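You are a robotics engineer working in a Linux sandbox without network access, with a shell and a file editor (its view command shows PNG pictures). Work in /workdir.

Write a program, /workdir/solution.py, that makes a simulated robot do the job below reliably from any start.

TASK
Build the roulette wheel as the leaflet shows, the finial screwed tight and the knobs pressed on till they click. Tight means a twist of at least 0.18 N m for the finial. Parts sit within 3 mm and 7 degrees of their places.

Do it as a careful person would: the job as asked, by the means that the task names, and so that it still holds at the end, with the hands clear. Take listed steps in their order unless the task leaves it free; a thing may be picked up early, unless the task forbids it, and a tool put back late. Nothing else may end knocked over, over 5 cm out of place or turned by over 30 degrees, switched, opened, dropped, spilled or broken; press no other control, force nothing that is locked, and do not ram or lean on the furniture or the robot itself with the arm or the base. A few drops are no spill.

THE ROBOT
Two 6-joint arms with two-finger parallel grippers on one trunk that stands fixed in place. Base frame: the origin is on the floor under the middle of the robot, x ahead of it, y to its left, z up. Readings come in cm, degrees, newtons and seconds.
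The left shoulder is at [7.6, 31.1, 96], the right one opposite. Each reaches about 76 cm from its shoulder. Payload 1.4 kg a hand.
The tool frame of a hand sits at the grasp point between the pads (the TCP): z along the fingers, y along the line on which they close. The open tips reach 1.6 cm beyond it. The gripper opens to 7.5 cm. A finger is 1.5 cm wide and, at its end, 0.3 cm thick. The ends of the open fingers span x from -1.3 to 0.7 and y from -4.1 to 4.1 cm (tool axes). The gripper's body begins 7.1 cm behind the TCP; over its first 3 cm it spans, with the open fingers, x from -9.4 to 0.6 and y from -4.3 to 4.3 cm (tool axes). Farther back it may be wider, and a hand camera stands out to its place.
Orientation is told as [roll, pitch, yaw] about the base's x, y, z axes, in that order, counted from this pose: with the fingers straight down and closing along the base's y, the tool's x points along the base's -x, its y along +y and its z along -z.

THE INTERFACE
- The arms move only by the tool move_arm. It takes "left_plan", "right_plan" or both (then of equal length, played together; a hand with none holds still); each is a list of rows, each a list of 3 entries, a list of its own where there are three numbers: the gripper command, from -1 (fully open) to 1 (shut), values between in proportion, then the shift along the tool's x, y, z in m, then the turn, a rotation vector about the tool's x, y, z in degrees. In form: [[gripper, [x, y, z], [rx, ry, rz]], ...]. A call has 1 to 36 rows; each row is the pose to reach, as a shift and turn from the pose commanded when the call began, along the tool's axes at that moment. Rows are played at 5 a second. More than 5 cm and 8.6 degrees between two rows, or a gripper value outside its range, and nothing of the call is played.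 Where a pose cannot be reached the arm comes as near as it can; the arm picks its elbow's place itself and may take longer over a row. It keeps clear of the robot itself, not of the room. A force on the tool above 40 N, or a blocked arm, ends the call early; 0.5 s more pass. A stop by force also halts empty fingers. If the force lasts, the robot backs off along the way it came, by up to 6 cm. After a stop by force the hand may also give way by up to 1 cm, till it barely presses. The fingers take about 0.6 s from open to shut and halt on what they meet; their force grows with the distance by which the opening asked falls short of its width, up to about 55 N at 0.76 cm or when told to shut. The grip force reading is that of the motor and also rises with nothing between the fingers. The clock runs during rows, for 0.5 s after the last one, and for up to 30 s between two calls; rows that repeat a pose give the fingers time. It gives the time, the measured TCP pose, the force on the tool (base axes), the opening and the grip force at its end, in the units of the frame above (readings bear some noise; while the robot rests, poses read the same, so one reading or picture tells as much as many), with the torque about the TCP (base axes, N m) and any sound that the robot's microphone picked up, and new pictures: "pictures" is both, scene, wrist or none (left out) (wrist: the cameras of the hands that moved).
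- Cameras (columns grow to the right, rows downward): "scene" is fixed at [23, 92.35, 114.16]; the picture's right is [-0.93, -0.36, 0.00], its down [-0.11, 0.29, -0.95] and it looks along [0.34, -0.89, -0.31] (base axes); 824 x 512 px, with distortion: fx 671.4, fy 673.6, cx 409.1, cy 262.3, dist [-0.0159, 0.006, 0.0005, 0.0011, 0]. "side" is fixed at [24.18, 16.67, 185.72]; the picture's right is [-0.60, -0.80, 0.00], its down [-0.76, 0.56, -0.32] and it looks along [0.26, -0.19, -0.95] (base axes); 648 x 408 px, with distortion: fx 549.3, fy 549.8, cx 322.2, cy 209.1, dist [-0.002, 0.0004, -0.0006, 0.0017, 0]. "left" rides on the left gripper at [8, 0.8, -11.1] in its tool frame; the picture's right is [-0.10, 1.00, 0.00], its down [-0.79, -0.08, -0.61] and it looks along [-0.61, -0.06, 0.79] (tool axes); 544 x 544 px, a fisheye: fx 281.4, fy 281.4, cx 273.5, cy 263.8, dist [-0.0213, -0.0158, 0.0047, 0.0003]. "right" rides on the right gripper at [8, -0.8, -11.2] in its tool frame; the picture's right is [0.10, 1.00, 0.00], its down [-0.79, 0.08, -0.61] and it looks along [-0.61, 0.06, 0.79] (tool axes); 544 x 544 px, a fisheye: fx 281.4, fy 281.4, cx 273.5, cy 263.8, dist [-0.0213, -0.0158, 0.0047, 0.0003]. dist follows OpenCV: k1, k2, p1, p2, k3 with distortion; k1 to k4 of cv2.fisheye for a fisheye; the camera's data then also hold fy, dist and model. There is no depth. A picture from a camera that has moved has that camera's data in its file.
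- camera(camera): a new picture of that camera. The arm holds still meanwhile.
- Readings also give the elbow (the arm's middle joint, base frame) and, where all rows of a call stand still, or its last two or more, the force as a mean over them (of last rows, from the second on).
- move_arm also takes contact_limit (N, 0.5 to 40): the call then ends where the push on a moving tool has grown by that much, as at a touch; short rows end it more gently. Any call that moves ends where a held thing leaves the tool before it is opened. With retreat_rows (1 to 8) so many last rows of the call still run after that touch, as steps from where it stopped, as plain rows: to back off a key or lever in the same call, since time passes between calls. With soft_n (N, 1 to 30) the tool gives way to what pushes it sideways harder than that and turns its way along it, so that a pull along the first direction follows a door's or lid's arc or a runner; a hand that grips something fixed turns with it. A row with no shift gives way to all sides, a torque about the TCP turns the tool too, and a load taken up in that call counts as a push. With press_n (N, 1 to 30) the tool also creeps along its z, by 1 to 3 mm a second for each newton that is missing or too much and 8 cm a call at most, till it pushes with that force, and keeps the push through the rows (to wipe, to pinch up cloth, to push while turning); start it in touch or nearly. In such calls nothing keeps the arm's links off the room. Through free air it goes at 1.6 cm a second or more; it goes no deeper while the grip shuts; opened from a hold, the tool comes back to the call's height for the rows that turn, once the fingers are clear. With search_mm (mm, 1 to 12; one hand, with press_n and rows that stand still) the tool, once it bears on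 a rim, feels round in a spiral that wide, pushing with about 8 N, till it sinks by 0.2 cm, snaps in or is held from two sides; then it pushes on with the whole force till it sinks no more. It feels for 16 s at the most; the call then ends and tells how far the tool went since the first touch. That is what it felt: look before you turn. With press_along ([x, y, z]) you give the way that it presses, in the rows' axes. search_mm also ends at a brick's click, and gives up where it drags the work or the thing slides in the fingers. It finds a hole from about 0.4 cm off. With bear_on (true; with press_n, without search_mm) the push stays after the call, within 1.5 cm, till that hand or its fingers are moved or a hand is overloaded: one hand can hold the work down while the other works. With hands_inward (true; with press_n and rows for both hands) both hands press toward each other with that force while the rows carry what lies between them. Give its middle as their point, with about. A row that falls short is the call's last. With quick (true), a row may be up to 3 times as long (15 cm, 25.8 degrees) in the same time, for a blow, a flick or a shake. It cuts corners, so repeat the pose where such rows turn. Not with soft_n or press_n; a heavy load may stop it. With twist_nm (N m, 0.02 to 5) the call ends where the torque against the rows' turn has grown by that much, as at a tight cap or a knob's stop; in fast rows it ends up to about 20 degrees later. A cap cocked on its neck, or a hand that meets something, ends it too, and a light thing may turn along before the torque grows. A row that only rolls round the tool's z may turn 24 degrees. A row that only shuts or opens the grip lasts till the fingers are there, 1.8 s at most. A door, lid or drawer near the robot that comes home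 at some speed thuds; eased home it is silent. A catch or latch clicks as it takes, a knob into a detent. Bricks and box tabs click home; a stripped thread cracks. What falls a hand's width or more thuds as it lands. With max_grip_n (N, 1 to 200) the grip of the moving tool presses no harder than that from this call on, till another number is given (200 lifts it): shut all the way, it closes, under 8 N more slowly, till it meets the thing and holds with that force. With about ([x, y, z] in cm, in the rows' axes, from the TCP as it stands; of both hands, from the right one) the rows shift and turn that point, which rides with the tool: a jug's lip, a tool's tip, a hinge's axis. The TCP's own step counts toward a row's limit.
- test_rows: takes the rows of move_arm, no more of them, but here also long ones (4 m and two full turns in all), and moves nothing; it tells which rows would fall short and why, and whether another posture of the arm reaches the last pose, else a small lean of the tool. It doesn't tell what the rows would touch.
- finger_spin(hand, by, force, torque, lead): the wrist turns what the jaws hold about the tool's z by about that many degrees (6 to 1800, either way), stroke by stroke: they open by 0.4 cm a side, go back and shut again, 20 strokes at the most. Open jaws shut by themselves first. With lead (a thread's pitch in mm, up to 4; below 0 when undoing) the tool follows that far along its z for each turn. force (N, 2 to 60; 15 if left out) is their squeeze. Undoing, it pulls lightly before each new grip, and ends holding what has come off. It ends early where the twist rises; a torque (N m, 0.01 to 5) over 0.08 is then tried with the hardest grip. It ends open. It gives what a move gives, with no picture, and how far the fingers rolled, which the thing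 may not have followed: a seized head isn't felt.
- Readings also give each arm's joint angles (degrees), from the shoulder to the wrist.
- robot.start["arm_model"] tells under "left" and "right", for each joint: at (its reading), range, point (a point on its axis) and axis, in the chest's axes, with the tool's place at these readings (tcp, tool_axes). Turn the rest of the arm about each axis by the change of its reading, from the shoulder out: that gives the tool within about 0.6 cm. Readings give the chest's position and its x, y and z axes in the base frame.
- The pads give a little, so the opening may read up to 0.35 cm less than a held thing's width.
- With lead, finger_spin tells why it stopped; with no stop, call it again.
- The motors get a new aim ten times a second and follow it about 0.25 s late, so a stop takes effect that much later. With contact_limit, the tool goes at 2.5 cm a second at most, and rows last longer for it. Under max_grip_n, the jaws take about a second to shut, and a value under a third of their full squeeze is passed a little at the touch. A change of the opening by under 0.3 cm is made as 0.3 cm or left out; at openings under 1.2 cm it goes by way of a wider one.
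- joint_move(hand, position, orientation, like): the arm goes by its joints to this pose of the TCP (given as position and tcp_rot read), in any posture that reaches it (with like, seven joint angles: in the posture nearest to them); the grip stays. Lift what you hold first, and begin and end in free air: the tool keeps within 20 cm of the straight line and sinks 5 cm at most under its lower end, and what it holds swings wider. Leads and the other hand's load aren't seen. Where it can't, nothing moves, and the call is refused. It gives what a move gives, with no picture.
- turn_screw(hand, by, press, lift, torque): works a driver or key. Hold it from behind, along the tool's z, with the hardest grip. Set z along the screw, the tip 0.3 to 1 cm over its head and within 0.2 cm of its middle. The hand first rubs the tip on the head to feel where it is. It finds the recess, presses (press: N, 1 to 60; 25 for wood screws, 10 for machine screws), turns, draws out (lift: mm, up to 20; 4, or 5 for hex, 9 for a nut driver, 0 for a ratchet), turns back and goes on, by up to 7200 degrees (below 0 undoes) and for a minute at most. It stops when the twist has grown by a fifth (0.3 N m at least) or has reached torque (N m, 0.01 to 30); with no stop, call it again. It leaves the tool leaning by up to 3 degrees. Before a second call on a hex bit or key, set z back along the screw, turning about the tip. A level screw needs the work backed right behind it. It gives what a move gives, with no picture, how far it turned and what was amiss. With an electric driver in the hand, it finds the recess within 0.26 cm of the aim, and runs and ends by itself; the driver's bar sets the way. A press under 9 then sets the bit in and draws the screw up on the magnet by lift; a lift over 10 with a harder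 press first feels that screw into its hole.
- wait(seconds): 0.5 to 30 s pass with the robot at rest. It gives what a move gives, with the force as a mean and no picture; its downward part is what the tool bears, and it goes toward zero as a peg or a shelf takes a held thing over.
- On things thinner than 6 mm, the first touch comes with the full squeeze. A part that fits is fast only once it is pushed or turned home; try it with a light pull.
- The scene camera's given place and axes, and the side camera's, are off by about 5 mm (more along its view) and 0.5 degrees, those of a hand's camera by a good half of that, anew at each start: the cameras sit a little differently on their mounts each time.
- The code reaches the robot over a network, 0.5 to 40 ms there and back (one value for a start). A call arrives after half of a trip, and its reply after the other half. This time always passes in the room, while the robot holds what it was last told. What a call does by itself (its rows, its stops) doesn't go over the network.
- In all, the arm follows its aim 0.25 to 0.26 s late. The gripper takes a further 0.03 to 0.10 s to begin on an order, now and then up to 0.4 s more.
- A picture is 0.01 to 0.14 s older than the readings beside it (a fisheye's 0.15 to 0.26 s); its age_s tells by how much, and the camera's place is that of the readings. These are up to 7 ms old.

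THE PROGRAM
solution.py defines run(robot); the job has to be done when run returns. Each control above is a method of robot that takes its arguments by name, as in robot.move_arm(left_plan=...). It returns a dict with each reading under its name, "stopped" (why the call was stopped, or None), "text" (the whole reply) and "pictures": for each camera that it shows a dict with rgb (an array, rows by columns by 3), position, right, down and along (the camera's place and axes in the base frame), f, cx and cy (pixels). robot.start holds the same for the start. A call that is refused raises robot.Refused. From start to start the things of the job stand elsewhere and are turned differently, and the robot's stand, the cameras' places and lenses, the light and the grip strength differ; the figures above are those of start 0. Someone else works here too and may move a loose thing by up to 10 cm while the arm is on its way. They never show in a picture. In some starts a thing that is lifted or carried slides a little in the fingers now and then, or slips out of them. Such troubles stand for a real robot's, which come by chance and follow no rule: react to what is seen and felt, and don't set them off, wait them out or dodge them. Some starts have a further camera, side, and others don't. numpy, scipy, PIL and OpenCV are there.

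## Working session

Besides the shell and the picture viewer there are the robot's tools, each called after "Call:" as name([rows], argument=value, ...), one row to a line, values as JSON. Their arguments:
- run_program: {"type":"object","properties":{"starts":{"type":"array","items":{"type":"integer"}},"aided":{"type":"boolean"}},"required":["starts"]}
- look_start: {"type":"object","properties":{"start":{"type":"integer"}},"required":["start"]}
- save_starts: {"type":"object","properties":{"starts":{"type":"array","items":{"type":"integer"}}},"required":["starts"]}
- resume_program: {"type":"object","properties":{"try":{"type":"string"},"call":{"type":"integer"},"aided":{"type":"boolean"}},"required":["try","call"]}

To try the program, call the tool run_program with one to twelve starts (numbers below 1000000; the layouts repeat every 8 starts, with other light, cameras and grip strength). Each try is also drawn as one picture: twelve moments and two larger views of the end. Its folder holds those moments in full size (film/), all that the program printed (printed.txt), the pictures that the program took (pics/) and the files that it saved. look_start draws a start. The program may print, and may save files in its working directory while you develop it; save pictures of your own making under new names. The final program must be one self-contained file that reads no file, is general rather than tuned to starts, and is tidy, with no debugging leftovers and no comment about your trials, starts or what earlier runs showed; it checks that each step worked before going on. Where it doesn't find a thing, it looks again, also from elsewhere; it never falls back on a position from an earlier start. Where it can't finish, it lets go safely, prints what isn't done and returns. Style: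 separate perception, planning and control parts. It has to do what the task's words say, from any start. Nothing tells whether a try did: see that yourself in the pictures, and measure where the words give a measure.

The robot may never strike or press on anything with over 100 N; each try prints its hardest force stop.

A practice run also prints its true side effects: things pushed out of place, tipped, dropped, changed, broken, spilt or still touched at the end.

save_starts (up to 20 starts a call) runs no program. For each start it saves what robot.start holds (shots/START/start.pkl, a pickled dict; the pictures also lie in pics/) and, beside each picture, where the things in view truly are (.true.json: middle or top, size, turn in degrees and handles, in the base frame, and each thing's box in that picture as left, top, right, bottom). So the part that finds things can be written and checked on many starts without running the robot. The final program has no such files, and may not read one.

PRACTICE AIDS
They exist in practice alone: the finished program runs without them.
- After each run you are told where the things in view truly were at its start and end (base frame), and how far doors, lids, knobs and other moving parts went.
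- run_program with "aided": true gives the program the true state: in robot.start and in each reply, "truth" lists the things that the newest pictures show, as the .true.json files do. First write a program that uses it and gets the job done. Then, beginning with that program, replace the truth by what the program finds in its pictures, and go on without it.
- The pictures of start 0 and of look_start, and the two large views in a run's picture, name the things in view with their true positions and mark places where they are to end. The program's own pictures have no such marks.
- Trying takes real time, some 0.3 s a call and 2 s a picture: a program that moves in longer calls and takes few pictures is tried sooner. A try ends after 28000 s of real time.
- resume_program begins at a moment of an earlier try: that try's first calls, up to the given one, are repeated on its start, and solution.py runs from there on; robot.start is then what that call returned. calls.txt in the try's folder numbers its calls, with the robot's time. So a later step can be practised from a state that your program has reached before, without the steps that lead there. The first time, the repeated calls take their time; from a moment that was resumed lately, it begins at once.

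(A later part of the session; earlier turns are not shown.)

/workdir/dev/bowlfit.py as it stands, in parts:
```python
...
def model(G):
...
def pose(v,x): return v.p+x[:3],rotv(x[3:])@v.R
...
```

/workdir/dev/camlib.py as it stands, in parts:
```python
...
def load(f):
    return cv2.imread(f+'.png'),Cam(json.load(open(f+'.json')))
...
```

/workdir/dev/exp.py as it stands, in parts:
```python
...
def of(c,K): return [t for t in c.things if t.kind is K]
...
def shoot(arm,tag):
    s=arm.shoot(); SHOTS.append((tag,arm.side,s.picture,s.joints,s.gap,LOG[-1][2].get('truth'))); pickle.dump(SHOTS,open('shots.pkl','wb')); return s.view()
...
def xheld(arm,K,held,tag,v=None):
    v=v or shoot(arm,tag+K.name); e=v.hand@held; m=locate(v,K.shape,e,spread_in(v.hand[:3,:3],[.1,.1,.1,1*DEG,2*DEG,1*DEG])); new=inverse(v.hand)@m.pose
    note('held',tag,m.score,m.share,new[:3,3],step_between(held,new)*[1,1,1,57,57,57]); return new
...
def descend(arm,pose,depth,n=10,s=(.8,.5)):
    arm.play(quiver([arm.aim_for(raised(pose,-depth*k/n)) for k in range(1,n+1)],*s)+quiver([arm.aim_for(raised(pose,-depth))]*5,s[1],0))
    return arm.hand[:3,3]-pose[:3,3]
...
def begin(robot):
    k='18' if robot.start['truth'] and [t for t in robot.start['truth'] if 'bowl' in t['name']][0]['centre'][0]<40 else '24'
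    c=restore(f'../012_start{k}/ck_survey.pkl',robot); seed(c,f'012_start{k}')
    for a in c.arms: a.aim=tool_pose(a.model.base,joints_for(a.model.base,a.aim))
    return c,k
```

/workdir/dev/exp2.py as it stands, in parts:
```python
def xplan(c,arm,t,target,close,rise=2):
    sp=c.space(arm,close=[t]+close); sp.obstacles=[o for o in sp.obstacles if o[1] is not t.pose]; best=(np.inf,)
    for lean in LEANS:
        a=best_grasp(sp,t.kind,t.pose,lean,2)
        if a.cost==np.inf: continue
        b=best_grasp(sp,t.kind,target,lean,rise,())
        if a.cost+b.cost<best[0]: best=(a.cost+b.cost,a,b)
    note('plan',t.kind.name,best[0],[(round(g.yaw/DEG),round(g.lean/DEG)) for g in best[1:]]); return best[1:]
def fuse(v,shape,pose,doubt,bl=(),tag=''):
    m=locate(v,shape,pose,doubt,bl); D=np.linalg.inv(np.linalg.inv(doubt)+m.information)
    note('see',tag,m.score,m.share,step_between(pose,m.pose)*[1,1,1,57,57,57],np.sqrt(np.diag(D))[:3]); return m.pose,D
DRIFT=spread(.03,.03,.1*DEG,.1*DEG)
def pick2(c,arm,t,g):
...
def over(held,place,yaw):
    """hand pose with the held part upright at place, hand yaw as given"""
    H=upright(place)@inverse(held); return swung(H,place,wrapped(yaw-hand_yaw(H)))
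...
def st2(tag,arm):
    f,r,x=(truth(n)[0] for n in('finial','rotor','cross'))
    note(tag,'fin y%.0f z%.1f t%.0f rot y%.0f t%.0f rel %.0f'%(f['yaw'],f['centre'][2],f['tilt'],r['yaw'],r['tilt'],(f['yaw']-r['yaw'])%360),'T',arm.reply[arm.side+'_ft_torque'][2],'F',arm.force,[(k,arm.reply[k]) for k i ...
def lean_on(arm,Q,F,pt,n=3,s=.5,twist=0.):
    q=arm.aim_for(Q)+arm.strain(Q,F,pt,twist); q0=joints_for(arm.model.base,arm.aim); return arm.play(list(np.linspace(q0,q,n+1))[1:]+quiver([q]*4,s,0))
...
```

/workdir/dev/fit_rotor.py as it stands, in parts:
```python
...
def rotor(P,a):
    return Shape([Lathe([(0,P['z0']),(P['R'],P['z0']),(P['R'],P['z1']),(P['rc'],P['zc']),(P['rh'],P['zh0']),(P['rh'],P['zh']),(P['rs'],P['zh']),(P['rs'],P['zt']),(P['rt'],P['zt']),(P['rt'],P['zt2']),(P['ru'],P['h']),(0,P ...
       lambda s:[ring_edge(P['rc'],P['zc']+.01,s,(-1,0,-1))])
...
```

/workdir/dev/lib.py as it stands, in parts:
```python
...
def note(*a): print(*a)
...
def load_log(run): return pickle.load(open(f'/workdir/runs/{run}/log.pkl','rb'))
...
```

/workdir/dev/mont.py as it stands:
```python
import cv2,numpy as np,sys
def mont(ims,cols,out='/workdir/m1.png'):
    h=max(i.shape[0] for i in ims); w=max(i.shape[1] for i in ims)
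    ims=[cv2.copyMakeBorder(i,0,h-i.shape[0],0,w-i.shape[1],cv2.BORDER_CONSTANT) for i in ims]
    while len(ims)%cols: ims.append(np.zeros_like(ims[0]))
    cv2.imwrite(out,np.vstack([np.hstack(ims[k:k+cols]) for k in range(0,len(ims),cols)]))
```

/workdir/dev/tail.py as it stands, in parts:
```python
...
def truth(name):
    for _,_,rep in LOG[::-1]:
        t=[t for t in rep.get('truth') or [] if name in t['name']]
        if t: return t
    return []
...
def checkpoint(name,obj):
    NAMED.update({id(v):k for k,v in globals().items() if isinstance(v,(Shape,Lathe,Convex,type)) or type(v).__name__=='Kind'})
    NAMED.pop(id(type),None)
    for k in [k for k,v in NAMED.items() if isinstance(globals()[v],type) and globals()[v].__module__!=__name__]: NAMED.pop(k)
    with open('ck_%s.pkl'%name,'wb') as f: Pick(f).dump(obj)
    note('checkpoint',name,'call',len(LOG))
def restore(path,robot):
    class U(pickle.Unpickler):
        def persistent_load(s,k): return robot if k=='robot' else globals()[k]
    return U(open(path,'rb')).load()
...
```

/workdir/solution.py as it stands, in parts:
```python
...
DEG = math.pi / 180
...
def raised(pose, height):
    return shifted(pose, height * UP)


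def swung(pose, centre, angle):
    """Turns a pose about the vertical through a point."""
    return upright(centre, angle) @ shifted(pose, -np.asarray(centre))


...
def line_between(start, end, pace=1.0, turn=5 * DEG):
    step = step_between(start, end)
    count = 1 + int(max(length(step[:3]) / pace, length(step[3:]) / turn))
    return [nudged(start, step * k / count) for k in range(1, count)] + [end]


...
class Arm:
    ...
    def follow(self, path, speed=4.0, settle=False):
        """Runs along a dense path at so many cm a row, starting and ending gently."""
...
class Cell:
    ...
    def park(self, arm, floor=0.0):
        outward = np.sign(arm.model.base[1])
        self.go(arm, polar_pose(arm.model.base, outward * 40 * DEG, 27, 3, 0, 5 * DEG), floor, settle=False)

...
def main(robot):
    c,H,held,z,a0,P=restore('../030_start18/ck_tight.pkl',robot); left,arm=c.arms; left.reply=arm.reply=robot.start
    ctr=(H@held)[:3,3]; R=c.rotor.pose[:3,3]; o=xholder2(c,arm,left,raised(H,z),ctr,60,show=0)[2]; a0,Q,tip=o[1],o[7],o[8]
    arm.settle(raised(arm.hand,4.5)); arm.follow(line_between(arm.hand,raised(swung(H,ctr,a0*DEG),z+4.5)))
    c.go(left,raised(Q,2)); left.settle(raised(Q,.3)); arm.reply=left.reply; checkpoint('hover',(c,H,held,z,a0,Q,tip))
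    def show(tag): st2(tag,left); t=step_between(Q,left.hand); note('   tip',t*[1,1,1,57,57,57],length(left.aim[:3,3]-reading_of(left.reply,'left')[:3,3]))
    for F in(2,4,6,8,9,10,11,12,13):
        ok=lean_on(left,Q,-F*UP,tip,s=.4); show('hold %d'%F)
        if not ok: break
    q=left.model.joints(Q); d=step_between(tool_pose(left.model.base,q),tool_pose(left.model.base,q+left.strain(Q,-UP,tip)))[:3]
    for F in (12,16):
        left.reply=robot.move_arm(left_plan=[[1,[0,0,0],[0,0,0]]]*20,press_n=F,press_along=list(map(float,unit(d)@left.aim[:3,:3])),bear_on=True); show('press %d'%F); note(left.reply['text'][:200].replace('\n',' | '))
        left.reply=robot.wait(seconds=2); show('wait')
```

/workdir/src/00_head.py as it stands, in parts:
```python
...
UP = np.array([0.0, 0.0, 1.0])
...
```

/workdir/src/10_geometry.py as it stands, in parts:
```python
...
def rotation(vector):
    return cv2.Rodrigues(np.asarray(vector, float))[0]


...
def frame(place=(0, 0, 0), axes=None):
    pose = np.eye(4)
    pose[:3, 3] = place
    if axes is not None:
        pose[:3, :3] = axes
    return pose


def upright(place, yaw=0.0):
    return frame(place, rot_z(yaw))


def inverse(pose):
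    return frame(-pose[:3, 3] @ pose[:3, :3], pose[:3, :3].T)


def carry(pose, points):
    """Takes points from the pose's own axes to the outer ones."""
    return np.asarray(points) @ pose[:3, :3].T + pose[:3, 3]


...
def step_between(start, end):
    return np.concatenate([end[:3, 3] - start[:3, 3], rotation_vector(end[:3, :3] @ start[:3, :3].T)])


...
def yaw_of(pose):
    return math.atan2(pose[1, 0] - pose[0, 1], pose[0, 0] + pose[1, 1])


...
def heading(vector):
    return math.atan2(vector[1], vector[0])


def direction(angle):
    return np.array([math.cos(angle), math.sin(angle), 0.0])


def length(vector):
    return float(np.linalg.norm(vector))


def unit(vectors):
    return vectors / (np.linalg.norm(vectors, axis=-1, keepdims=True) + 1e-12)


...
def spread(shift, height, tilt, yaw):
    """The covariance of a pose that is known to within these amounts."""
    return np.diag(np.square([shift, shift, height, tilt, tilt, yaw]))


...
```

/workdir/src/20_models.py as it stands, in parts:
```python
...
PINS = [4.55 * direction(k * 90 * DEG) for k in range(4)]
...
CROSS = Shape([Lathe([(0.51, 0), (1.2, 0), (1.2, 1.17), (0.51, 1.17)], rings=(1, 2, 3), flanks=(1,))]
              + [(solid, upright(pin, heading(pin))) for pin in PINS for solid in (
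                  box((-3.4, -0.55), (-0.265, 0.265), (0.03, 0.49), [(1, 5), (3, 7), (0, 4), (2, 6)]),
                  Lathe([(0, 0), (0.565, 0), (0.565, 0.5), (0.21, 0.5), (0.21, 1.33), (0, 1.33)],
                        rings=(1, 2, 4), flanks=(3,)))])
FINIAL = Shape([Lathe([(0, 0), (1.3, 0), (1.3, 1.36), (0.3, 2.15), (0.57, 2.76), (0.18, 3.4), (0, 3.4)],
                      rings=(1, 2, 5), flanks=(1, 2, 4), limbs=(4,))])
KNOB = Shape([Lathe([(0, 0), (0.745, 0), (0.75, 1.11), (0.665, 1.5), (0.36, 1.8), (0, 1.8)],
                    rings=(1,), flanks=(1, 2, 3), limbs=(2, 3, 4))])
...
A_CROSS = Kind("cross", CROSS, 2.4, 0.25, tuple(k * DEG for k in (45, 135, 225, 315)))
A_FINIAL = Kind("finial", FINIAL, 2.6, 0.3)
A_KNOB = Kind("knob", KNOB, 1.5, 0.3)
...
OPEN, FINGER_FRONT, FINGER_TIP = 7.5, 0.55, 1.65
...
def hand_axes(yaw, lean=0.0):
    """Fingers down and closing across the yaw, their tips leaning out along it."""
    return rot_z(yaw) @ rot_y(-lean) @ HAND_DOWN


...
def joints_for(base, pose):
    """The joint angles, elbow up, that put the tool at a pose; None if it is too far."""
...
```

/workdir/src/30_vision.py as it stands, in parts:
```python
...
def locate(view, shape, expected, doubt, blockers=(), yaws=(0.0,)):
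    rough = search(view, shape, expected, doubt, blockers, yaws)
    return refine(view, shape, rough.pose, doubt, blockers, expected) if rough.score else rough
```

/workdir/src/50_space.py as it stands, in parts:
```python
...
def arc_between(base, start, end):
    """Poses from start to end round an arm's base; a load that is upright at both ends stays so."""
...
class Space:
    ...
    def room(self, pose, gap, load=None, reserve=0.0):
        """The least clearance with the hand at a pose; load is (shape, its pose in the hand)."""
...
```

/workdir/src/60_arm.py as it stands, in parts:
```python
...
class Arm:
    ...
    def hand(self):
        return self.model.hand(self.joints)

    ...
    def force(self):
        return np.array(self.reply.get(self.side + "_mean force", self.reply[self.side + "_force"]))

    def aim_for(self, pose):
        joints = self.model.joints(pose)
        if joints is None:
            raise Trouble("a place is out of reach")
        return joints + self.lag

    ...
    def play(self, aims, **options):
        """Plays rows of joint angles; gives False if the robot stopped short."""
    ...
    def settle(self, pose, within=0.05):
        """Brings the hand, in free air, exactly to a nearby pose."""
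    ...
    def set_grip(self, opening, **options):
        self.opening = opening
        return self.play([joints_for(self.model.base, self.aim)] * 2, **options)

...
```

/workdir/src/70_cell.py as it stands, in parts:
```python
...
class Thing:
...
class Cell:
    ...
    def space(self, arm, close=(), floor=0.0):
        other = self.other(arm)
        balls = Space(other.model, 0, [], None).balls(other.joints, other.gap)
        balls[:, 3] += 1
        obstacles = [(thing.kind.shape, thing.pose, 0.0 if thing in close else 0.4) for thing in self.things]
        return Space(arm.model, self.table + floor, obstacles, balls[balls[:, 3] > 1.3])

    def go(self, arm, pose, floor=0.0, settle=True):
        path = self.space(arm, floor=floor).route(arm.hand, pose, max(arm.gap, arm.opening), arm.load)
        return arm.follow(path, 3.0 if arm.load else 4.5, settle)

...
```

Call:
resume_program(try="030_start18", call=419, aided=true)

```text
start 18: the program ran to its end; ended at 914 s after 2 calls; force stops 0; side effects: none; picture: runs/031_start18/film.png
truly, at the start (base frame, cm): roulette bowl middle [34.1, -30.6, 76.8], turned -91.0 degrees; ball bearing middle [17.6, -7.4, 74.5], turned -86.0 degrees; roulette rotor middle [42.3, -59.8, 79.0], turned -89.0 degrees; turret middle [28.1, -7.8, 75.7], turned -94.0 degrees; handle cross middle [43.6, -6.9, 74.7], turned -18.0 degrees; ball deflector middle [22.8, -51.2, 76.0], turned -100.0 degrees; ball deflector middle [22.0, -55.7, 76.0], turned -100.0 degrees; ball deflector middle [21.2, -60.3, 76.0], turned -100.0 degrees; ball deflector middle [20.4, -64.8, 76.0], turned -100.0 degrees; ball deflector middle [27.7, -52.1, 76.0], turned -100.0 degrees; ball deflector middle [26.9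, -56.6, 76.0], turned -100.0 degrees; ball deflector middle [26.1, -61.1, 76.0], turned -100.0 degrees; ball deflector middle [25.3, -65.7, 76.0], turned -100.0 degrees; finial middle [18.2, 0.9, 75.7], turned -86.0 degrees; handle knob middle [26.8, -12.2, 74.9], turned -75.0 degrees; handle knob middle [40.9, 8.2, 74.9], turned -94.0 degrees
truly, at the end (base frame, cm): roulette bowl middle [34.1, -30.6, 76.8], turned -91.0 degrees; roulette rotor middle [34.2, -30.6, 81.0], turned 114.0 degrees; turret middle [34.1, -30.6, 82.1], turned 27.0 degrees; handle cross middle [34.1, -30.6, 84.5], turned 116.0 degrees; ball deflector middle [22.8, -51.2, 76.0], turned -100.0 degrees; ball deflector middle [22.0, -55.7, 76.0], turned -100.0 degrees; ball deflector middle [21.2, -60.3, 76.0], turned -100.0 degrees; ball deflector middle [20.4, -64.8, 76.0], turned -100.0 degrees; ball deflector middle [27.7, -52.1, 76.0], turned -100.0 degrees; ball deflector middle [26.9, -56.6, 76.0], turned -100.0 degrees; ball deflector middle [26.1, -61.1, 76.0], turned -100.0 degrees; ball deflector middle [25.3, -65.7, 76.0], turned -100.0 degrees; finial middle [34.2, -30.6, 86.7], turned 53.0 degrees; handle knob middle [26.8, -12.2, 74.9], turned -75.0 degrees; handle knob middle [40.9, 8.2, 74.9], turned -94.0 degrees; handle knob middle [22.5, -1.4, 74.9], turned -76.0 degrees
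Traceback (most recent call last):
  File "solution.py", line 1296, in run
    try: main(r)
         ~~~~^^^
  File "solution.py", line 1457, in main
    c.go(left,raised(Q,2)); left.settle(raised(Q,.3)); arm.reply=left.reply; checkpoint('hover',(c,H,held,z,a0,Q,tip))
    ~~~~^^^^^^^^^^^^^^^^^^
  File "solution.py", line 1213, in go
    path = self.space(arm, floor=floor).route(arm.hand, pose, max(arm.gap, arm.opening), arm.load)
  File "solution.py", line 980, in route
    raise Trouble("there is no free way for the arm")
<run_path>.Trouble: there is no free way for the arm
```

```bash
cd /workdir; cat runs/031*/notes.txt | cut -d']' -f2- | cut -c1-250 
```

```text
 Traceback (most recent call last):
  File "solution.py", line 1296, in run
    try: main(r)
         ~~~~^^^
  File "solution.py", line 1457, in main
    c.go(left,raised(Q,2)); left.settle(raised(Q,.3)); arm.reply=left.reply; checkpoint('hover',(c,H,held,z,a0,Q,tip))
    ~~~~^^^^^^^^^^^^^^^^^^
  File "solution.py", line 1213, in go
    path = self.space(arm, floor=floor).route(arm.hand, pose, max(arm.gap, arm.opening), arm.load)
  File "solution.py", line 980, in route
    raise Trouble("there is no free way for the arm")
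<run_path>.Trouble: there is no free way for the arm
```

```bash
cd /workdir; python - <<'E'
s=open('solution.py').read()
s=s.replace("arm.follow(line_between(arm.hand,raised(swung(H,ctr,a0*DEG),z+4.5)))\n","c.park(arm); left.reply=arm.reply\n")
open('solution.py','w').write(s)
E
```

```text
(no output)
```

Call:
resume_program(try="030_start18", call=419, aided=true)

```text
start 18: the program ran to its end; ended at 966 s after 20 calls; force stops 0; side effects: rw bowl is still touched; picture: runs/032_start18/film.png
truly, at the start (base frame, cm): roulette bowl middle [34.1, -30.6, 76.8], turned -91.0 degrees; ball bearing middle [17.6, -7.4, 74.5], turned -86.0 degrees; roulette rotor middle [42.3, -59.8, 79.0], turned -89.0 degrees; turret middle [28.1, -7.8, 75.7], turned -94.0 degrees; handle cross middle [43.6, -6.9, 74.7], turned -18.0 degrees; ball deflector middle [22.8, -51.2, 76.0], turned -100.0 degrees; ball deflector middle [22.0, -55.7, 76.0], turned -100.0 degrees; ball deflector middle [21.2, -60.3, 76.0], turned -100.0 degrees; ball deflector middle [20.4, -64.8, 76.0], turned -100.0 degrees; ball deflector middle [27.7, -52.1, 76.0], turned -100.0 degrees; ball deflector middle [26.9, -56.6, 76.0], turned -100.0 degrees; ball deflector middle [26.1, -61.1, 76.0], turned -100.0 degrees; ball deflector middle [25.3, -65.7, 76.0], turned -100.0 degrees; finial middle [18.2, 0.9, 75.7], turned -86.0 degrees; handle knob middle [26.8, -12.2, 74.9], turned -75.0 degrees; handle knob middle [40.9, 8.2, 74.9], turned -94.0 degrees
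truly, at the end (base frame, cm): roulette bowl middle [34.2, -30.6, 76.8], turned -91.0 degrees; roulette rotor middle [34.2, -30.7, 81.0], turned 114.0 degrees; turret middle [34.1, -30.6, 82.1], turned 28.0 degrees; handle cross middle [34.1, -30.6, 84.5], turned 117.0 degrees; ball deflector middle [22.8, -51.2, 76.0], turned -100.0 degrees; ball deflector middle [22.0, -55.7, 76.0], turned -100.0 degrees; ball deflector middle [21.2, -60.3, 76.0], turned -100.0 degrees; ball deflector middle [20.4, -64.8, 76.0], turned -100.0 degrees; ball deflector middle [27.7, -52.1, 76.0], turned -100.0 degrees; ball deflector middle [26.9, -56.6, 76.0], turned -100.0 degrees; ball deflector middle [26.1, -61.1, 76.0], turned -100.0 degrees; ball deflector middle [25.3, -65.7, 76.0], turned -100.0 degrees; finial middle [34.2, -30.7, 86.7], turned 53.0 degrees; handle knob middle [26.8, -12.2, 74.9], turned -75.0 degrees; handle knob middle [40.9, 8.2, 74.9], turned -94.0 degrees; handle knob middle [22.5, -1.4, 74.9], turned -76.0 degrees
```

```bash
cd /workdir; cat runs/032*/notes.txt | cut -d']' -f2- | cut -c1-250 
```

```text
 checkpoint hover call 8
 hold 2 fin y53 z86.7 t1 rot y114 t1 rel 299 T 0.00 F [ 0.1 -0.1  1.3] []
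    tip [-0.08  0.46 -0.52  1.24  0.21 -0.13] 0.99
 hold 4 fin y53 z86.7 t3 rot y114 t3 rel 299 T -0.02 F [ 0.4 -1.8  1.7] []
    tip [-0.2   0.66 -0.88  1.73  0.33 -0.03] 2.40
 hold 6 fin y53 z86.8 t4 rot y114 t4 rel 299 T 0.06 F [-0.3  0.5  4.3] []
    tip [-0.22  0.74 -1.03  1.95  0.33 -0.03] 4.07
 hold 8 fin y53 z86.8 t4 rot y114 t4 rel 299 T 0.04 F [-0.3  0.9  6.6] []
    tip [-0.25  0.76 -1.14  2.04  0.37  0.07] 5.78
 hold 9 fin y53 z86.8 t4 rot y114 t4 rel 299 T 0.04 F [ 0.4 -1.3  7.8] []
    tip [-0.22  0.8  -1.18  2.35  0.41  0.07] 6.64
 hold 10 fin y53 z86.8 t4 rot y114 t4 rel 299 T 0.05 F [ 1.1 -0.4  8.1] []
    tip [-0.28  0.83 -1.2   2.21  0.23 -0.02] 7.48
 hold 11 fin y53 z86.8 t4 rot y114 t4 rel 299 T 0.01 F [-2.4  2.   9.3] []
    tip [-0.23  0.92 -1.29  2.75  0.48  0.07] 8.26
 STOPPED move_arm stopped in row 7 (left hand): the arm was blocked (hand on something outside); the commanded pose is now the measured one
 hold 12 fin y53 z86.7 t1 rot y114 t1 rel 299 T 0.00 F [0.  0.2 1.2] []
    tip [-0.01  0.17 -0.61  0.22  0.3  -0.04] 0.19
 STOPPED move_arm stopped in row 20 (left hand): the arm was blocked (hand on something outside); the commanded pose is now the measured one
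 press 12 fin y53 z86.7 t0 rot y114 t0 rel 299 T 0.00 F [ 2.29 -5.21  4.81] []
    tip [  0.03   0.23  -0.54 -11.38  -6.44  -0.97] 0.29
 time: 956.4 | left_position: [31.62, -21.75, 77.83] | left_tcp_rot: [-44.9, 0.5, 25.2] | left_force: [-0.7, -0.3, 0.0] | left_mean force: [2.29, -5.21, 4.81] | left_ft_torque: [-0.09, 0.0, 0.0] | left_finger_gap:
 wait fin y53 z86.7 t0 rot y114 t0 rel 299 T -0.03 F [-0.47  0.24 -0.12] []
    tip [ -0.06   0.37  -0.69 -10.88  -6.11  -0.97] 0.41
 press 16 fin y53 z86.7 t0 rot y114 t0 rel 299 T 0.34 F [-2.44  1.85 10.16] []
    tip [  0.41  -0.21  -0.47 -22.14 -11.47  -1.87] 1.04
 time: 963.5 | left_position: [32.17, -22.43, 77.83] | left_tcp_rot: [-57.0, 0.1, 24.2] | left_force: [-3.6, 3.9, 13.4] | left_mean force: [-2.44, 1.85, 10.16] | left_still pressing with: 16 | left_ft_torque: [0.6
 wait fin y53 z86.7 t0 rot y114 t0 rel 299 T 0.26 F [-4.01  4.76 15.89] []
    tip [  0.46  -0.39  -0.33 -24.94 -12.17  -2.16] 1.26
```

```bash
cd /workdir/dev; cat exp.py exp2.py - <<'E' | ./build.sh
def main(robot):
    c,H,held,z,a0,Q,tip=restore('../032_start18/ck_hover.pkl',robot); left,arm=c.arms; left.reply=arm.reply=robot.start
    ctr=(H@held)[:3,3]; R=c.rotor.pose[:3,3]
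    for F in(2,5,8,10.5): lean_on(left,Q,-F*UP,tip,s=.4)
    st2('hold',left); arm.reply=left.reply; arm.opening=5.0
    out=unit((tip-R)*(1,1,0)); T=frame(R+1.6*out,rotation(4.5*DEG*np.cross(UP,out)))@frame(-R-1.6*out)
    G=raised(swung(H,ctr,a0*DEG),z); F0=G@held
    arm.follow(arc_between(arm.model.base,arm.hand,raised(T@G,6))); arm.settle(raised(T@G,3)); note(step_between(raised(T@G,3),arm.hand)); v=shoot(arm,'r')
    m=locate(v,FINIAL,T@F0,spread(.3,.2,1*DEG,1*DEG)); note(m.score,step_between(T@F0,m.pose)*[1,1,1,57,57,57],step_between(F0,m.pose)*[1,1,1,57,57,57])
    T=frame(m.pose[:3,3]-(T@F0)[:3,3])@T
    arm.settle(T@G); note(step_between(T@G,arm.hand)); arm.set_grip(0); st2('grip',arm)
    for x in range(6,73,6):
        G=T@raised(swung(H,ctr,(a0-x)*DEG),z); arm.play([arm.aim_for(G)]*3); left.reply=arm.reply; t=carry(left.hand,(.55,0,1.65))-R; st2('turn %d lag %.1f tip a%.1f L%.1f'%(x,step_between(G,arm.hand)[5]*57,heading(t)/DEG,left.force[2]),arm)
    arm.set_grip(5.0); arm.settle(raised(arm.hand,4)); c.park(arm); lean_on(left,Q,-4*UP,tip); lean_on(left,Q,0*UP,tip); left.follow(line_between(left.hand,raised(Q,3)),1.5); st2('free',left); c.park(left)
    checkpoint('tight',(c,H,held,z,a0))
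E
```

```text
(no output)
```

Call:
resume_program(try="032_start18", call=427, aided=true)

```text
start 18: the program ran to its end; ended at 1003 s after 34 calls; force stops 0; side effects: none; picture: runs/033_start18/film.png
truly, at the start (base frame, cm): roulette bowl middle [34.1, -30.6, 76.8], turned -91.0 degrees; ball bearing middle [17.6, -7.4, 74.5], turned -86.0 degrees; roulette rotor middle [42.3, -59.8, 79.0], turned -89.0 degrees; turret middle [28.1, -7.8, 75.7], turned -94.0 degrees; handle cross middle [43.6, -6.9, 74.7], turned -18.0 degrees; ball deflector middle [22.8, -51.2, 76.0], turned -100.0 degrees; ball deflector middle [22.0, -55.7, 76.0], turned -100.0 degrees; ball deflector middle [21.2, -60.3, 76.0], turned -100.0 degrees; ball deflector middle [20.4, -64.8, 76.0], turned -100.0 degrees; ball deflector middle [27.7, -52.1, 76.0], turned -100.0 degrees; ball deflector middle [26.9, -56.6, 76.0], turned -100.0 degrees; ball deflector middle [26.1, -61.1, 76.0], turned -100.0 degrees; ball deflector middle [25.3, -65.7, 76.0], turned -100.0 degrees; finial middle [18.2, 0.9, 75.7], turned -86.0 degrees; handle knob middle [26.8, -12.2, 74.9], turned -75.0 degrees; handle knob middle [40.9, 8.2, 74.9], turned -94.0 degrees
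truly, at the end (base frame, cm): roulette bowl middle [34.1, -30.6, 76.8], turned -91.0 degrees; roulette rotor middle [34.2, -30.6, 81.0], turned 106.0 degrees; turret middle [34.1, -30.6, 82.1], turned 19.0 degrees; handle cross middle [34.1, -30.6, 84.5], turned 107.0 degrees; ball deflector middle [22.8, -51.2, 76.0], turned -100.0 degrees; ball deflector middle [22.0, -55.7, 76.0], turned -100.0 degrees; ball deflector middle [21.2, -60.3, 76.0], turned -100.0 degrees; ball deflector middle [20.4, -64.8, 76.0], turned -100.0 degrees; ball deflector middle [27.7, -52.1, 76.0], turned -100.0 degrees; ball deflector middle [26.9, -56.6, 76.0], turned -100.0 degrees; ball deflector middle [26.1, -61.1, 76.0], turned -100.0 degrees; ball deflector middle [25.3, -65.7, 76.0], turned -100.0 degrees; finial middle [34.2, -30.6, 86.7], turned 37.0 degrees; handle knob middle [26.8, -12.2, 74.9], turned -75.0 degrees; handle knob middle [40.9, 8.2, 74.9], turned -94.0 degrees; handle knob middle [22.5, -1.4, 74.9], turned -76.0 degrees
```

```bash
cd /workdir; cat runs/033*/notes.txt | cut -d']' -f2- | cut -c1-250 
```

```text
 hold fin y53 z86.8 t4 rot y114 t4 rel 299 T -0.01 F [ 0.9 -1.6 10. ] []
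 [ 0.06  0.04  0.05  0.   -0.    0.  ]
 0.89 [ 0.02 -0.11 -0.01  0.39 -0.25  0.03] [-0.28  0.54  0.09 -3.67 -2.12  0.01]
 [ 0.07  0.1  -0.01 -0.   -0.   -0.  ]
 grip fin y53 z86.8 t4 rot y114 t4 rel 299 T -0.05 F [-0.14 -0.13 -0.16] []
 turn 6 lag 2.0 tip a117.0 L9.0 fin y52 z86.8 t4 rot y113 t4 rel 299 T 0.25 F [-0.84 -0.19  0.01] []
 turn 12 lag 2.8 tip a115.9 L9.5 fin y50 z86.8 t4 rot y112 t4 rel 298 T 0.34 F [-0.18  0.21  0.06] []
 turn 18 lag 2.8 tip a114.2 L9.3 fin y46 z86.8 t4 rot y110 t4 rel 296 T 0.45 F [-1.98 -0.09 -0.41] []
 turn 24 lag 3.0 tip a111.7 L9.1 fin y42 z86.8 t5 rot y106 t5 rel 296 T 0.34 F [-1.8   0.64  0.05] []
 turn 30 lag 3.3 tip a111.1 L8.3 fin y38 z86.8 t5 rot y104 t5 rel 294 T 0.38 F [-1.64  0.73  0.79] []
 turn 36 lag 3.3 tip a110.8 L9.1 fin y36 z86.8 t5 rot y103 t5 rel 293 T 0.42 F [-0.06 -0.28  0.3 ] []
 turn 42 lag 3.3 tip a110.8 L8.8 fin y34 z86.8 t5 rot y102 t5 rel 292 T 0.43 F [-0.24  0.16  0.48] []
 turn 48 lag 3.1 tip a110.8 L8.5 fin y34 z86.8 t5 rot y101 t5 rel 293 T 0.40 F [-0.96  0.26 -0.03] []
 turn 54 lag 2.6 tip a110.7 L8.8 fin y33 z86.8 t5 rot y101 t5 rel 292 T 0.31 F [-1.61  0.1   0.  ] []
 turn 60 lag 1.6 tip a110.7 L8.5 fin y33 z86.8 t5 rot y101 t5 rel 292 T 0.18 F [-0.1   0.05 -0.12] []
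 turn 66 lag 2.1 tip a110.7 L8.7 fin y33 z86.8 t5 rot y101 t5 rel 292 T 0.22 F [-1.46 -0.29  0.  ] []
 turn 72 lag 2.2 tip a110.7 L8.8 fin y32 z86.8 t5 rot y101 t5 rel 291 T 0.29 F [ 0.62 -0.32 -0.39] []
 free fin y37 z86.7 t0 rot y106 t0 rel 291 T -0.03 F [ 2.7 -2.7 -2.6] []
 checkpoint tight call 34
```

```bash
cd /workdir/dev; cat exp.py exp2.py - <<'E' | ./build.sh
def main(robot):
    c,H,held,z,a0=restore('../033_start18/ck_tight.pkl',robot); left,arm=c.arms; left.reply=arm.reply=robot.start
    X=of(c,A_CROSS)[0]; R=c.rotor.pose[:3,3]; X.pose=upright(R+7.8*UP,107*DEG+yaw_of(c.fix)); c.things.append(Thing(A_FINIAL,upright(R+9*UP)))
    t=min(of(c,A_KNOB),key=lambda t:length(t.pose[:2,3]-(26.8,-12.2)))
    k=int(np.argmin([length(carry(X.pose,p)-R-(-3,3,0)) for p in PINS])); target=upright(carry(X.pose,PINS[k])+.5*UP)
    a,b=xplan(c,arm,t,target,[X]+of(c,A_FINIAL)); held=pick2(c,arm,t,a)
    D=spread(.3,.3,.4*DEG,4*DEG)
    for h in(3,1.3):
        H=over(held,carry(X.pose,PINS[k])+(.5+h)*UP,b.yaw)
        if h>2: c.go(arm,H)
        else: arm.settle(H)
        v=shoot(arm,'x'); p,D=fuse(v,CROSS,X.pose,D+DRIFT,[(KNOB,v.hand@held,.05),(FINIAL,upright(R+9*UP),.05)],'cross'); X.pose=p; held=xheld(arm,A_KNOB,held,'over',v)
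    pin=carry(X.pose,PINS[k]); H=over(held,pin+.5*UP,b.yaw); arm.settle(raised(H,1.1)); checkpoint('knob',(c,H,held,pin))
    def show(tag):
        T=[t for t in truth('knob') if t['centre'][2]>80]; r=truth('rotor')[0]
        note(tag,step_between(H,arm.hand)*[1,1,1,57,57,57],arm.force,[(t['centre'],t['tilt']) for t in T],r['yaw'],r['tilt'],arm.gap,[(k,arm.reply[k]) for k in arm.reply if 'sound' in k or 'hear' in k])
    descend(arm,raised(H,1.1),.9,9,(.7,.5)); show('engage')
    for F in(2,4,7,10,14,18,22):
        lean_on(arm,raised(H,.2),-F*UP,pin,s=.4); show('press %d'%F)
    note(arm.reply['text'][-200:])
    lean_on(arm,H,-3*UP,pin,s=.3); show('ease'); arm.set_grip(2.9); arm.load=None; lean_on(arm,H,0*UP,pin,s=.1); arm.settle(raised(H,3)); show('free'); shoot(arm,'end')
E
```

```text
(no output)
```

Call:
resume_program(try="033_start18", call=461, aided=true)

```text
start 18: the program ran to its end; ended at 1078 s after 35 calls; force stops 0; side effects: none; picture: runs/034_start18/film.png
truly, at the start (base frame, cm): roulette bowl middle [34.1, -30.6, 76.8], turned -91.0 degrees; ball bearing middle [17.6, -7.4, 74.5], turned -86.0 degrees; roulette rotor middle [42.3, -59.8, 79.0], turned -89.0 degrees; turret middle [28.1, -7.8, 75.7], turned -94.0 degrees; handle cross middle [43.6, -6.9, 74.7], turned -18.0 degrees; ball deflector middle [22.8, -51.2, 76.0], turned -100.0 degrees; ball deflector middle [22.0, -55.7, 76.0], turned -100.0 degrees; ball deflector middle [21.2, -60.3, 76.0], turned -100.0 degrees; ball deflector middle [20.4, -64.8, 76.0], turned -100.0 degrees; ball deflector middle [27.7, -52.1, 76.0], turned -100.0 degrees; ball deflector middle [26.9, -56.6, 76.0], turned -100.0 degrees; ball deflector middle [26.1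, -61.1, 76.0], turned -100.0 degrees; ball deflector middle [25.3, -65.7, 76.0], turned -100.0 degrees; finial middle [18.2, 0.9, 75.7], turned -86.0 degrees; handle knob middle [26.8, -12.2, 74.9], turned -75.0 degrees; handle knob middle [40.9, 8.2, 74.9], turned -94.0 degrees
truly, at the end (base frame, cm): roulette bowl middle [34.1, -30.6, 76.8], turned -91.0 degrees; roulette rotor middle [34.2, -30.6, 81.0], turned 108.0 degrees; turret middle [34.1, -30.6, 82.1], turned 21.0 degrees; handle cross middle [34.1, -30.6, 84.5], turned 109.0 degrees; ball deflector middle [22.8, -51.2, 76.0], turned -100.0 degrees; ball deflector middle [22.0, -55.7, 76.0], turned -100.0 degrees; ball deflector middle [21.2, -60.3, 76.0], turned -100.0 degrees; ball deflector middle [20.4, -64.8, 76.0], turned -100.0 degrees; ball deflector middle [27.7, -52.1, 76.0], turned -100.0 degrees; ball deflector middle [26.9, -56.6, 76.0], turned -100.0 degrees; ball deflector middle [26.1, -61.1, 76.0], turned -100.0 degrees; ball deflector middle [25.3, -65.7, 76.0], turned -100.0 degrees; finial middle [34.2, -30.6, 86.7], turned 40.0 degrees; handle knob middle [32.6, -26.3, 85.4], turned -107.0 degrees; handle knob middle [40.9, 8.2, 74.9], turned -94.0 degrees; handle knob middle [22.5, -1.4, 74.9], turned -76.0 degrees
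```

```bash
cd /workdir; cat runs/034*/notes.txt | cut -c1-250 
```

```text
[0 36s] plan knob 0.00 [(39, 10), (6, 10)]
[2 39s] see knob 0.97 1.00 [ 0.08  0.21  0.17  0.06  0.04 -0.  ] [0.08 0.07 0.15]
[4 40s] see knob 0.95 1.00 [ 0.02  0.02 -0.09 -0.02 -0.02  0.01] [0.05 0.05 0.09]
[8 43s] see at 0.95 1.00 [ 0.01 -0.    0.01  0.16  0.07  0.  ] [0.04 0.04 0.06]
[9 44s] closed 1.39 53.60 [-1.46 -0.92  0.16]
[10 45s] held closed 0.98 0.48 [0.01 0.01 1.97] [-0.04 -0.06  0.01 -0.13 -0.36  0.02]
[13 48s] dlag [-0.01  0.09 -0.12 -0.11  0.02 -0.11]
[14 49s] held lifted 0.98 0.44 [-0.01  0.01  1.99] [-0.01  0.01  0.02  0.   -0.32 -0.  ]
[14 49s] force [ 0.6  0.6 -0.7] ([26.8, -12.3, 76.9], -75.0, 0, [76.0, 77.8])
[16 52s] see cross 0.88 0.80 [-0.07  0.05  0.12  0.22 -0.12 -0.04] [0.02 0.01 0.03]
[16 52s] held over 0.97 0.48 [-0.03  0.01  2.02] [-0.03 -0.01  0.03 -0.14 -0.46  0.02]
[18 55s] see cross 0.87 0.68 [ 0.02  0.03  0.01  0.01 -0.1   0.02] [0.02 0.01 0.02]
[18 55s] held over 0.96 0.48 [-0.02 -0.01  2.01] [ 0.01 -0.02 -0.01 -0.09 -0.    0.01]
[20 57s] checkpoint knob call 20
[21 59s] engage [ 0.11 -0.01  0.27  0.06 -0.4   0.1 ] [ 1.1 -0.1 -0.2] [([32.8, -26.2, 85.7], 1)] 106.00 0 1.39 []
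[22 60s] press 2 [ 0.09 -0.03  0.17  0.05 -0.31  0.1 ] [-1.1 -0.4 -0.8] [([32.7, -26.2, 85.6], 1)] 106.00 0 1.39 []
[23 61s] press 4 [ 0.05  0.01 -0.02  0.   -0.01  0.1 ] [-0.6 -0.2  1. ] [([32.7, -26.2, 85.4], 1)] 107.00 0 1.39 []
[24 63s] press 7 [-0.01  0.03 -0.08  0.36  0.24  0.06] [-0.7  0.2  3.2] [([32.6, -26.1, 85.4], 1)] 107.00 1 1.39 []
[25 64s] press 10 [-0.09  0.14 -0.16  0.56  0.36 -0.11] [1.3 0.6 5.8] [([32.5, -26.0, 85.3], 1)] 108.00 2 1.39 []
[26 65s] press 14 [-0.29  0.39 -0.39  1.28  0.96 -0.09] [1.4 1.7 8. ] [([32.3, -25.7, 85.1], 2)] 108.00 4 1.39 []
[27 66s] press 18 [-0.32  0.38 -0.43  1.27  0.97  0.  ] [ 0.1  1.3 11.4] [([32.3, -25.7, 85.1], 2)] 108.00 4 1.39 []
[28 68s] press 22 [-0.32  0.41 -0.49  1.26  1.06  0.  ] [ 2.   0.9 15.1] [([32.3, -25.7, 85.1], 2)] 108.00 5 1.39 []
[28 68s]  [12.01, -29.2, 122.1]
right joints allow a turn about the tool's z of: [130.0, -120.0]
chest position: [-0.0, 0.04, 96.0]
chest axes: [[1.0, 0.0, 0.0002], [0.0, 1.0, -0.0002], [-0.0002, 0.0002, 1.0]]
[29 69s] ease [-0.2   0.31 -0.22  1.04  0.44  0.26] [-0.3  0.4  2.2] [([32.4, -25.8, 85.2], 2)] 108.00 3 1.39 []
[34 72s] free [-0.01 -0.01  3.1   0.04 -0.21 -0.1 ] [ 0.1  0.3 -1.3] [([32.6, -26.3, 85.4], 0)] 108.00 0 2.87 []
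```

```bash
cd /workdir/dev; python -c "
exec(open('lib.py').read())
st,log=load_log('034_start18')
seen=set(st)
for i,(n,kw,rep) in enumerate(log):
    for k in rep:
        if k not in seen: seen.add(k); print(i+1,k,str(rep[k])[:200])
    if 'click' in rep['text']: print(i+1,'CLICK')
print([ (t['foot_top_z'],t['centre'],t.get('size')) for t in log[-1][2]['truth'] if t['centre'][2]>82])
S=pickle.load(open('../runs/034_start18/shots.pkl','rb'))
g=lambda im:(255*(im[:,:,::-1]/255.)**.6).astype(np.uint8)
cv2.imwrite('../m1.png',np.hstack([cv2.resize(g(S[k][2]['rgb'])[130:370,150:390][::-1,::-1],(480,480),interpolation=cv2.INTER_CUBIC) for k in(-2,-1)]))"
```

```text
1 right joints allow a turn about the tool's z of [130.0, -90.0]
2 taken 
9 left_mean force [2.27, 1.23, 0.83]
9 right_mean force [-1.46, -0.92, 0.16]
[([80.4, 83.8], [34.1, -30.6, 82.1], [3.0, 3.0, 3.4]), ([83.8, 85.2], [34.1, -30.6, 84.5], [10.4, 10.4, 1.4]), ([85.0, 88.4], [34.2, -30.6, 86.7], [2.6, 2.6, 3.4]), ([84.5, 86.3], [32.6, -26.3, 85.4], [1.5, 1.5, 1.8])]
```

View /workdir/m1.png

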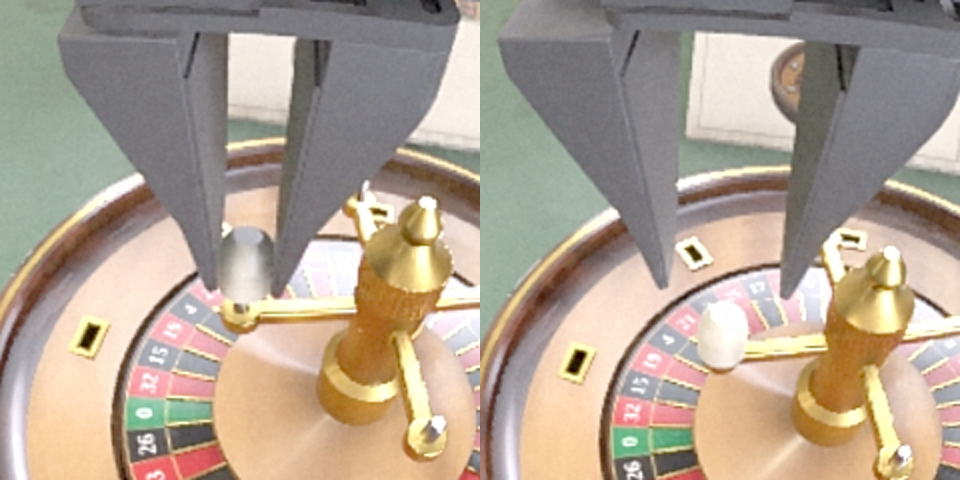

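```bash
cd /workdir/dev; cat exp.py exp2.py - <<'E' | ./build.sh
def main(robot):
    c,H,held,pin=restore('../034_start18/ck_knob.pkl',robot); left,arm=c.arms; left.reply=arm.reply=robot.start; R=c.rotor.pose[:3,3]; keys=set(robot.start)|{'left_mean force','right_mean force','taken'}
    def show(tag):
        T=[t for t in truth('knob') if t['centre'][2]>80]; r=truth('rotor')[0]
        note(tag,step_between(H,arm.hand)*[1,1,1,57,57,57],arm.force,[(t['centre'],t['tilt']) for t in T],r['yaw'],r['tilt'],arm.gap,[(k,arm.reply[k]) for k in arm.reply if k not in keys and 'allow' not in k])
    descend(arm,raised(H,1.1),.9,9,(.7,.5)); show('engage')
    out=unit((pin-R)*(1,1,0)); 
    def tip(a): return frame(R+1.6*out,rotation(a*DEG*np.cross(UP,out)))@frame(-R-1.6*out)
    for F,a in((3,0),(6,2),(9,4.3),(13,4.3),(16,4.3),(19,4.3),(22,4.3),(25,4.3),(28,4.3),(31,4.3)):
        T=tip(a); ok=lean_on(arm,T@raised(H,.0),-F*T[:3,2],carry(T,pin),s=.4); show('press %d'%F)
        if not ok or 'click' in arm.reply['text']: break
    lean_on(arm,T@H,-3*UP,pin,s=.3); lean_on(arm,H,0*UP,pin,s=.1); show('ease'); arm.set_grip(2.9); arm.load=None;  arm.settle(raised(H,3)); show('free'); shoot(arm,'end')
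E
```

```text
(no output)
```

Call:
resume_program(try="034_start18", call=481, aided=true)

```text
start 18: the program ran to its end; ended at 1084 s after 18 calls; force stops 0; side effects: none; picture: runs/035_start18/film.png
truly, at the start (base frame, cm): roulette bowl middle [34.1, -30.6, 76.8], turned -91.0 degrees; ball bearing middle [17.6, -7.4, 74.5], turned -86.0 degrees; roulette rotor middle [42.3, -59.8, 79.0], turned -89.0 degrees; turret middle [28.1, -7.8, 75.7], turned -94.0 degrees; handle cross middle [43.6, -6.9, 74.7], turned -18.0 degrees; ball deflector middle [22.8, -51.2, 76.0], turned -100.0 degrees; ball deflector middle [22.0, -55.7, 76.0], turned -100.0 degrees; ball deflector middle [21.2, -60.3, 76.0], turned -100.0 degrees; ball deflector middle [20.4, -64.8, 76.0], turned -100.0 degrees; ball deflector middle [27.7, -52.1, 76.0], turned -100.0 degrees; ball deflector middle [26.9, -56.6, 76.0], turned -100.0 degrees; ball deflector middle [26.1, -61.1, 76.0], turned -100.0 degrees; ball deflector middle [25.3, -65.7, 76.0], turned -100.0 degrees; finial middle [18.2, 0.9, 75.7], turned -86.0 degrees; handle knob middle [26.8, -12.2, 74.9], turned -75.0 degrees; handle knob middle [40.9, 8.2, 74.9], turned -94.0 degrees
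truly, at the end (base frame, cm): roulette bowl middle [34.1, -30.6, 76.8], turned -91.0 degrees; roulette rotor middle [34.2, -30.7, 81.0], turned 106.0 degrees; turret middle [34.1, -30.6, 82.1], turned 19.0 degrees; handle cross middle [34.1, -30.6, 84.5], turned 107.0 degrees; ball deflector middle [22.8, -51.2, 76.0], turned -100.0 degrees; ball deflector middle [22.0, -55.7, 76.0], turned -100.0 degrees; ball deflector middle [21.2, -60.3, 76.0], turned -100.0 degrees; ball deflector middle [20.4, -64.8, 76.0], turned -100.0 degrees; ball deflector middle [27.7, -52.1, 76.0], turned -100.0 degrees; ball deflector middle [26.9, -56.6, 76.0], turned -100.0 degrees; ball deflector middle [26.1, -61.1, 76.0], turned -100.0 degrees; ball deflector middle [25.3, -65.7, 76.0], turned -100.0 degrees; finial middle [34.2, -30.7, 86.7], turned 38.0 degrees; handle knob middle [32.8, -26.2, 85.3], turned -107.0 degrees; handle knob middle [40.9, 8.2, 74.9], turned -94.0 degrees; handle knob middle [22.5, -1.4, 74.9], turned -76.0 degrees
```

```bash
cd /workdir; cat runs/035*/notes.txt | cut -c1-250 
```

```text
[1 18s] engage [ 0.13 -0.01  0.26  0.06 -0.4   0.1 ] [ 0.3  0.  -0.1] [([32.8, -26.2, 85.7], 1)] 106.00 0 1.39 []
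[2 19s] press 3 [ 0.11 -0.05 -0.02  0.03 -0.21 -0.  ] [2.2 0.6 1.5] [([32.7, -26.2, 85.4], 1)] 106.00 0 1.39 []
[3 21s] press 6 [-0.04  0.42 -0.19 -1.45 -0.71  0.06] [0.5 0.2 3.7] [([32.6, -25.8, 85.3], 1)] 106.00 2 1.39 []
[4 22s] press 9 [-0.17  0.66 -0.35 -3.75 -1.14  0.19] [ 0.3 -0.1  7. ] [([32.5, -25.6, 85.1], 4)] 106.00 4 1.39 []
[5 23s] press 13 [-0.18  0.64 -0.4  -3.85 -1.16  0.08] [ 0.   0.3 10.8] [([32.5, -25.5, 85.1], 4)] 106.00 5 1.39 []
[6 24s] press 16 [-0.15  0.69 -0.5  -3.86 -1.06 -0.02] [-2.   1.2 12.2] [([32.5, -25.5, 85.0], 4)] 106.00 5 1.39 [('heard', 'snap')]
[7 26s] press 19 [-0.14  0.67 -0.52 -3.92 -1.27 -0.14] [ 2.4  2.1 15.9] [([32.5, -25.5, 85.0], 4)] 106.00 5 1.39 []
[8 27s] press 22 [-0.16  0.66 -0.54 -3.92 -1.27 -0.14] [ 1.2  1.7 17.6] [([32.5, -25.5, 85.0], 4)] 106.00 5 1.39 []
[9 29s] press 25 [-0.18  0.68 -0.54 -4.05 -1.09 -0.15] [ 1.2  0.9 20.7] [([32.5, -25.5, 85.0], 4)] 106.00 5 1.39 []
[10 30s] press 28 [-0.33  0.63 -0.69 -4.11 -0.7  -0.13] [-0.1  1.5 23.4] [([32.5, -25.5, 85.0], 4)] 106.00 5 1.39 []
[11 31s] press 31 [-0.4   0.64 -0.78 -4.23 -0.63 -0.05] [ 1.1  1.5 25.1] [([32.5, -25.5, 85.0], 4)] 106.00 5 1.39 []
[13 34s] ease [ 0.11 -0.01 -0.13 -0.22 -0.46 -0.15] [-2.4 -0.1 -2.4] [([32.8, -26.2, 85.3], 1)] 106.00 0 1.39 []
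[17 37s] free [ 0.1  -0.02  3.06  0.02 -0.11 -0.1 ] [-1.4  0.2 -1.2] [([32.8, -26.2, 85.3], 0)] 106.00 0 2.87 []
```

```bash
cd /workdir/dev; cat exp.py exp2.py - <<'E' | ./build.sh
def rim_pose(bowl,az,sign,lean=0.,h=4.45):
    ax=hand_axes(az+sign*90*DEG,lean); p=bowl[:3,3]+14.1*direction(az)+h*UP
    return frame(p-ax@(0,0,FINGER_TIP),ax)
def main(robot):
    c,k=begin(robot); left,arm=c.arms; B=c.bowl.pose
    def show(tag,P):
        b=truth('bowl')[0]; note(tag,step_between(P,arm.hand)*[1,1,1,57,57,57],arm.force,arm.gap,b['centre'],b['yaw'],b['tilt'],arm.reply.get('heard'))
    az=heading(arm.model.base-B[:3,3])-40*DEG; sp=c.space(arm,close=[c.bowl])
    for sign in(1,-1): note(sign,[sp.room(rim_pose(B,az+d*DEG,sign),4.5,reserve=3*DEG) for d in range(-30,121,15)])
    sign=max((1,-1),key=lambda s:sum(sp.room(rim_pose(B,az+d*DEG,s),4.5)>-1 for d in range(0,91,15)))
    P=rim_pose(B,az,sign); arm.opening=4.5; c.go(arm,raised(P,3)); arm.settle(P); show('at',P); arm.set_grip(0); show('grip',P); shoot(arm,'rim')
    grip=inverse(B)@P; goal=upright(B[:3,3]+(-5.5,-3,0),yaw_of(B))
    Q=goal@grip; arm.follow(line_between(P,Q),1.0); show('pull',Q)
    for a in(30,60,90):
        path=[swung(goal,goal[:3,3],x*DEG)@grip for x in np.arange(a-27,a+1,3)]; arm.follow(path,1.0); show('turn',path[-1])
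    shoot(arm,'rim2'); arm.play(list(np.linspace(joints_for(arm.model.base,arm.aim),arm.joints+arm.lag,5))[1:]); arm.set_grip(4.5); show('open',path[-1]); arm.settle(raised(arm.hand,4))
E
```

```text
(no output)
```

Call:
resume_program(try="012_start24", call=48, aided=true)

```text
start 24: the program ran to its end; ended at 120 s after 0 calls; force stops 0; side effects: none; picture: runs/036_start24/film.png
truly, at the start (base frame, cm): roulette bowl middle [59.9, 4.3, 76.8], turned -91.0 degrees; ball bearing middle [49.1, 28.6, 74.5], turned -85.0 degrees; roulette rotor middle [67.3, -22.5, 79.0], turned -92.0 degrees; turret middle [42.5, 28.5, 75.7], turned -119.0 degrees; handle cross middle [65.0, 27.5, 74.7], turned -45.0 degrees; ball deflector middle [48.8, -19.2, 76.0], turned -89.0 degrees; ball deflector middle [48.9, -23.8, 76.0], turned -89.0 degrees; ball deflector middle [48.9, -28.4, 76.0], turned -89.0 degrees; ball deflector middle [49.0, -33.0, 76.0], turned -89.0 degrees; ball deflector middle [53.8, -19.2, 76.0], turned -89.0 degrees; ball deflector middle [53.9, -23.8, 76.0], turned -89.0 degrees; ball deflector middle [53.9, -28.4, 76.0], turned -89.0 degrees; ball deflector middle [54.0, -33.0, 76.0], turned -89.0 degrees; finial middle [46.6, 34.2, 75.7], turned -92.0 degrees; handle knob middle [55.0, 36.3, 74.9], turned -78.0 degrees; handle knob middle [56.8, 44.2, 74.9], turned -95.0 degrees
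truly, at the end (base frame, cm): roulette bowl middle [59.9, 4.3, 76.8], turned -91.0 degrees; ball bearing middle [49.1, 28.6, 74.5], turned -85.0 degrees; roulette rotor middle [67.3, -22.5, 79.0], turned -92.0 degrees; turret middle [42.5, 28.5, 75.7], turned -119.0 degrees; handle cross middle [65.0, 27.5, 74.7], turned -45.0 degrees; ball deflector middle [48.8, -19.2, 76.0], turned -89.0 degrees; ball deflector middle [48.9, -23.8, 76.0], turned -89.0 degrees; ball deflector middle [48.9, -28.4, 76.0], turned -89.0 degrees; ball deflector middle [49.0, -33.0, 76.0], turned -89.0 degrees; ball deflector middle [53.8, -19.2, 76.0], turned -89.0 degrees; ball deflector middle [53.9, -23.8, 76.0], turned -89.0 degrees; ball deflector middle [53.9, -28.4, 76.0], turned -89.0 degrees; ball deflector middle [54.0, -33.0, 76.0], turned -89.0 degrees; finial middle [46.6, 34.2, 75.7], turned -92.0 degrees; handle knob middle [55.0, 36.3, 74.9], turned -78.0 degrees; handle knob middle [56.8, 44.2, 74.9], turned -95.0 degrees
st):
  File "solution.py", line 1296, in run
    try: main(r)
         ~~~~^^^
  File "solution.py", line 1463, in main
    P=rim_pose(B,az,sign); arm.opening=4.5; c.go(arm,raised(P,3)); arm.settle(P); show('at',P); arm.set_grip(0); show('grip',P); shoot(arm,'rim')
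                                            ~~~~^^^^^^^^^^^^^^^^^
  File "solution.py", line 1213, in go
    path = self.space(arm, floor=floor).route(arm.hand, pose, max(arm.gap, arm.opening), arm.load)
  File "solution.py", line 964, in route
    raise Trouble("a place is out of reach")
<run_path>.Trouble: a place is out of reach
```

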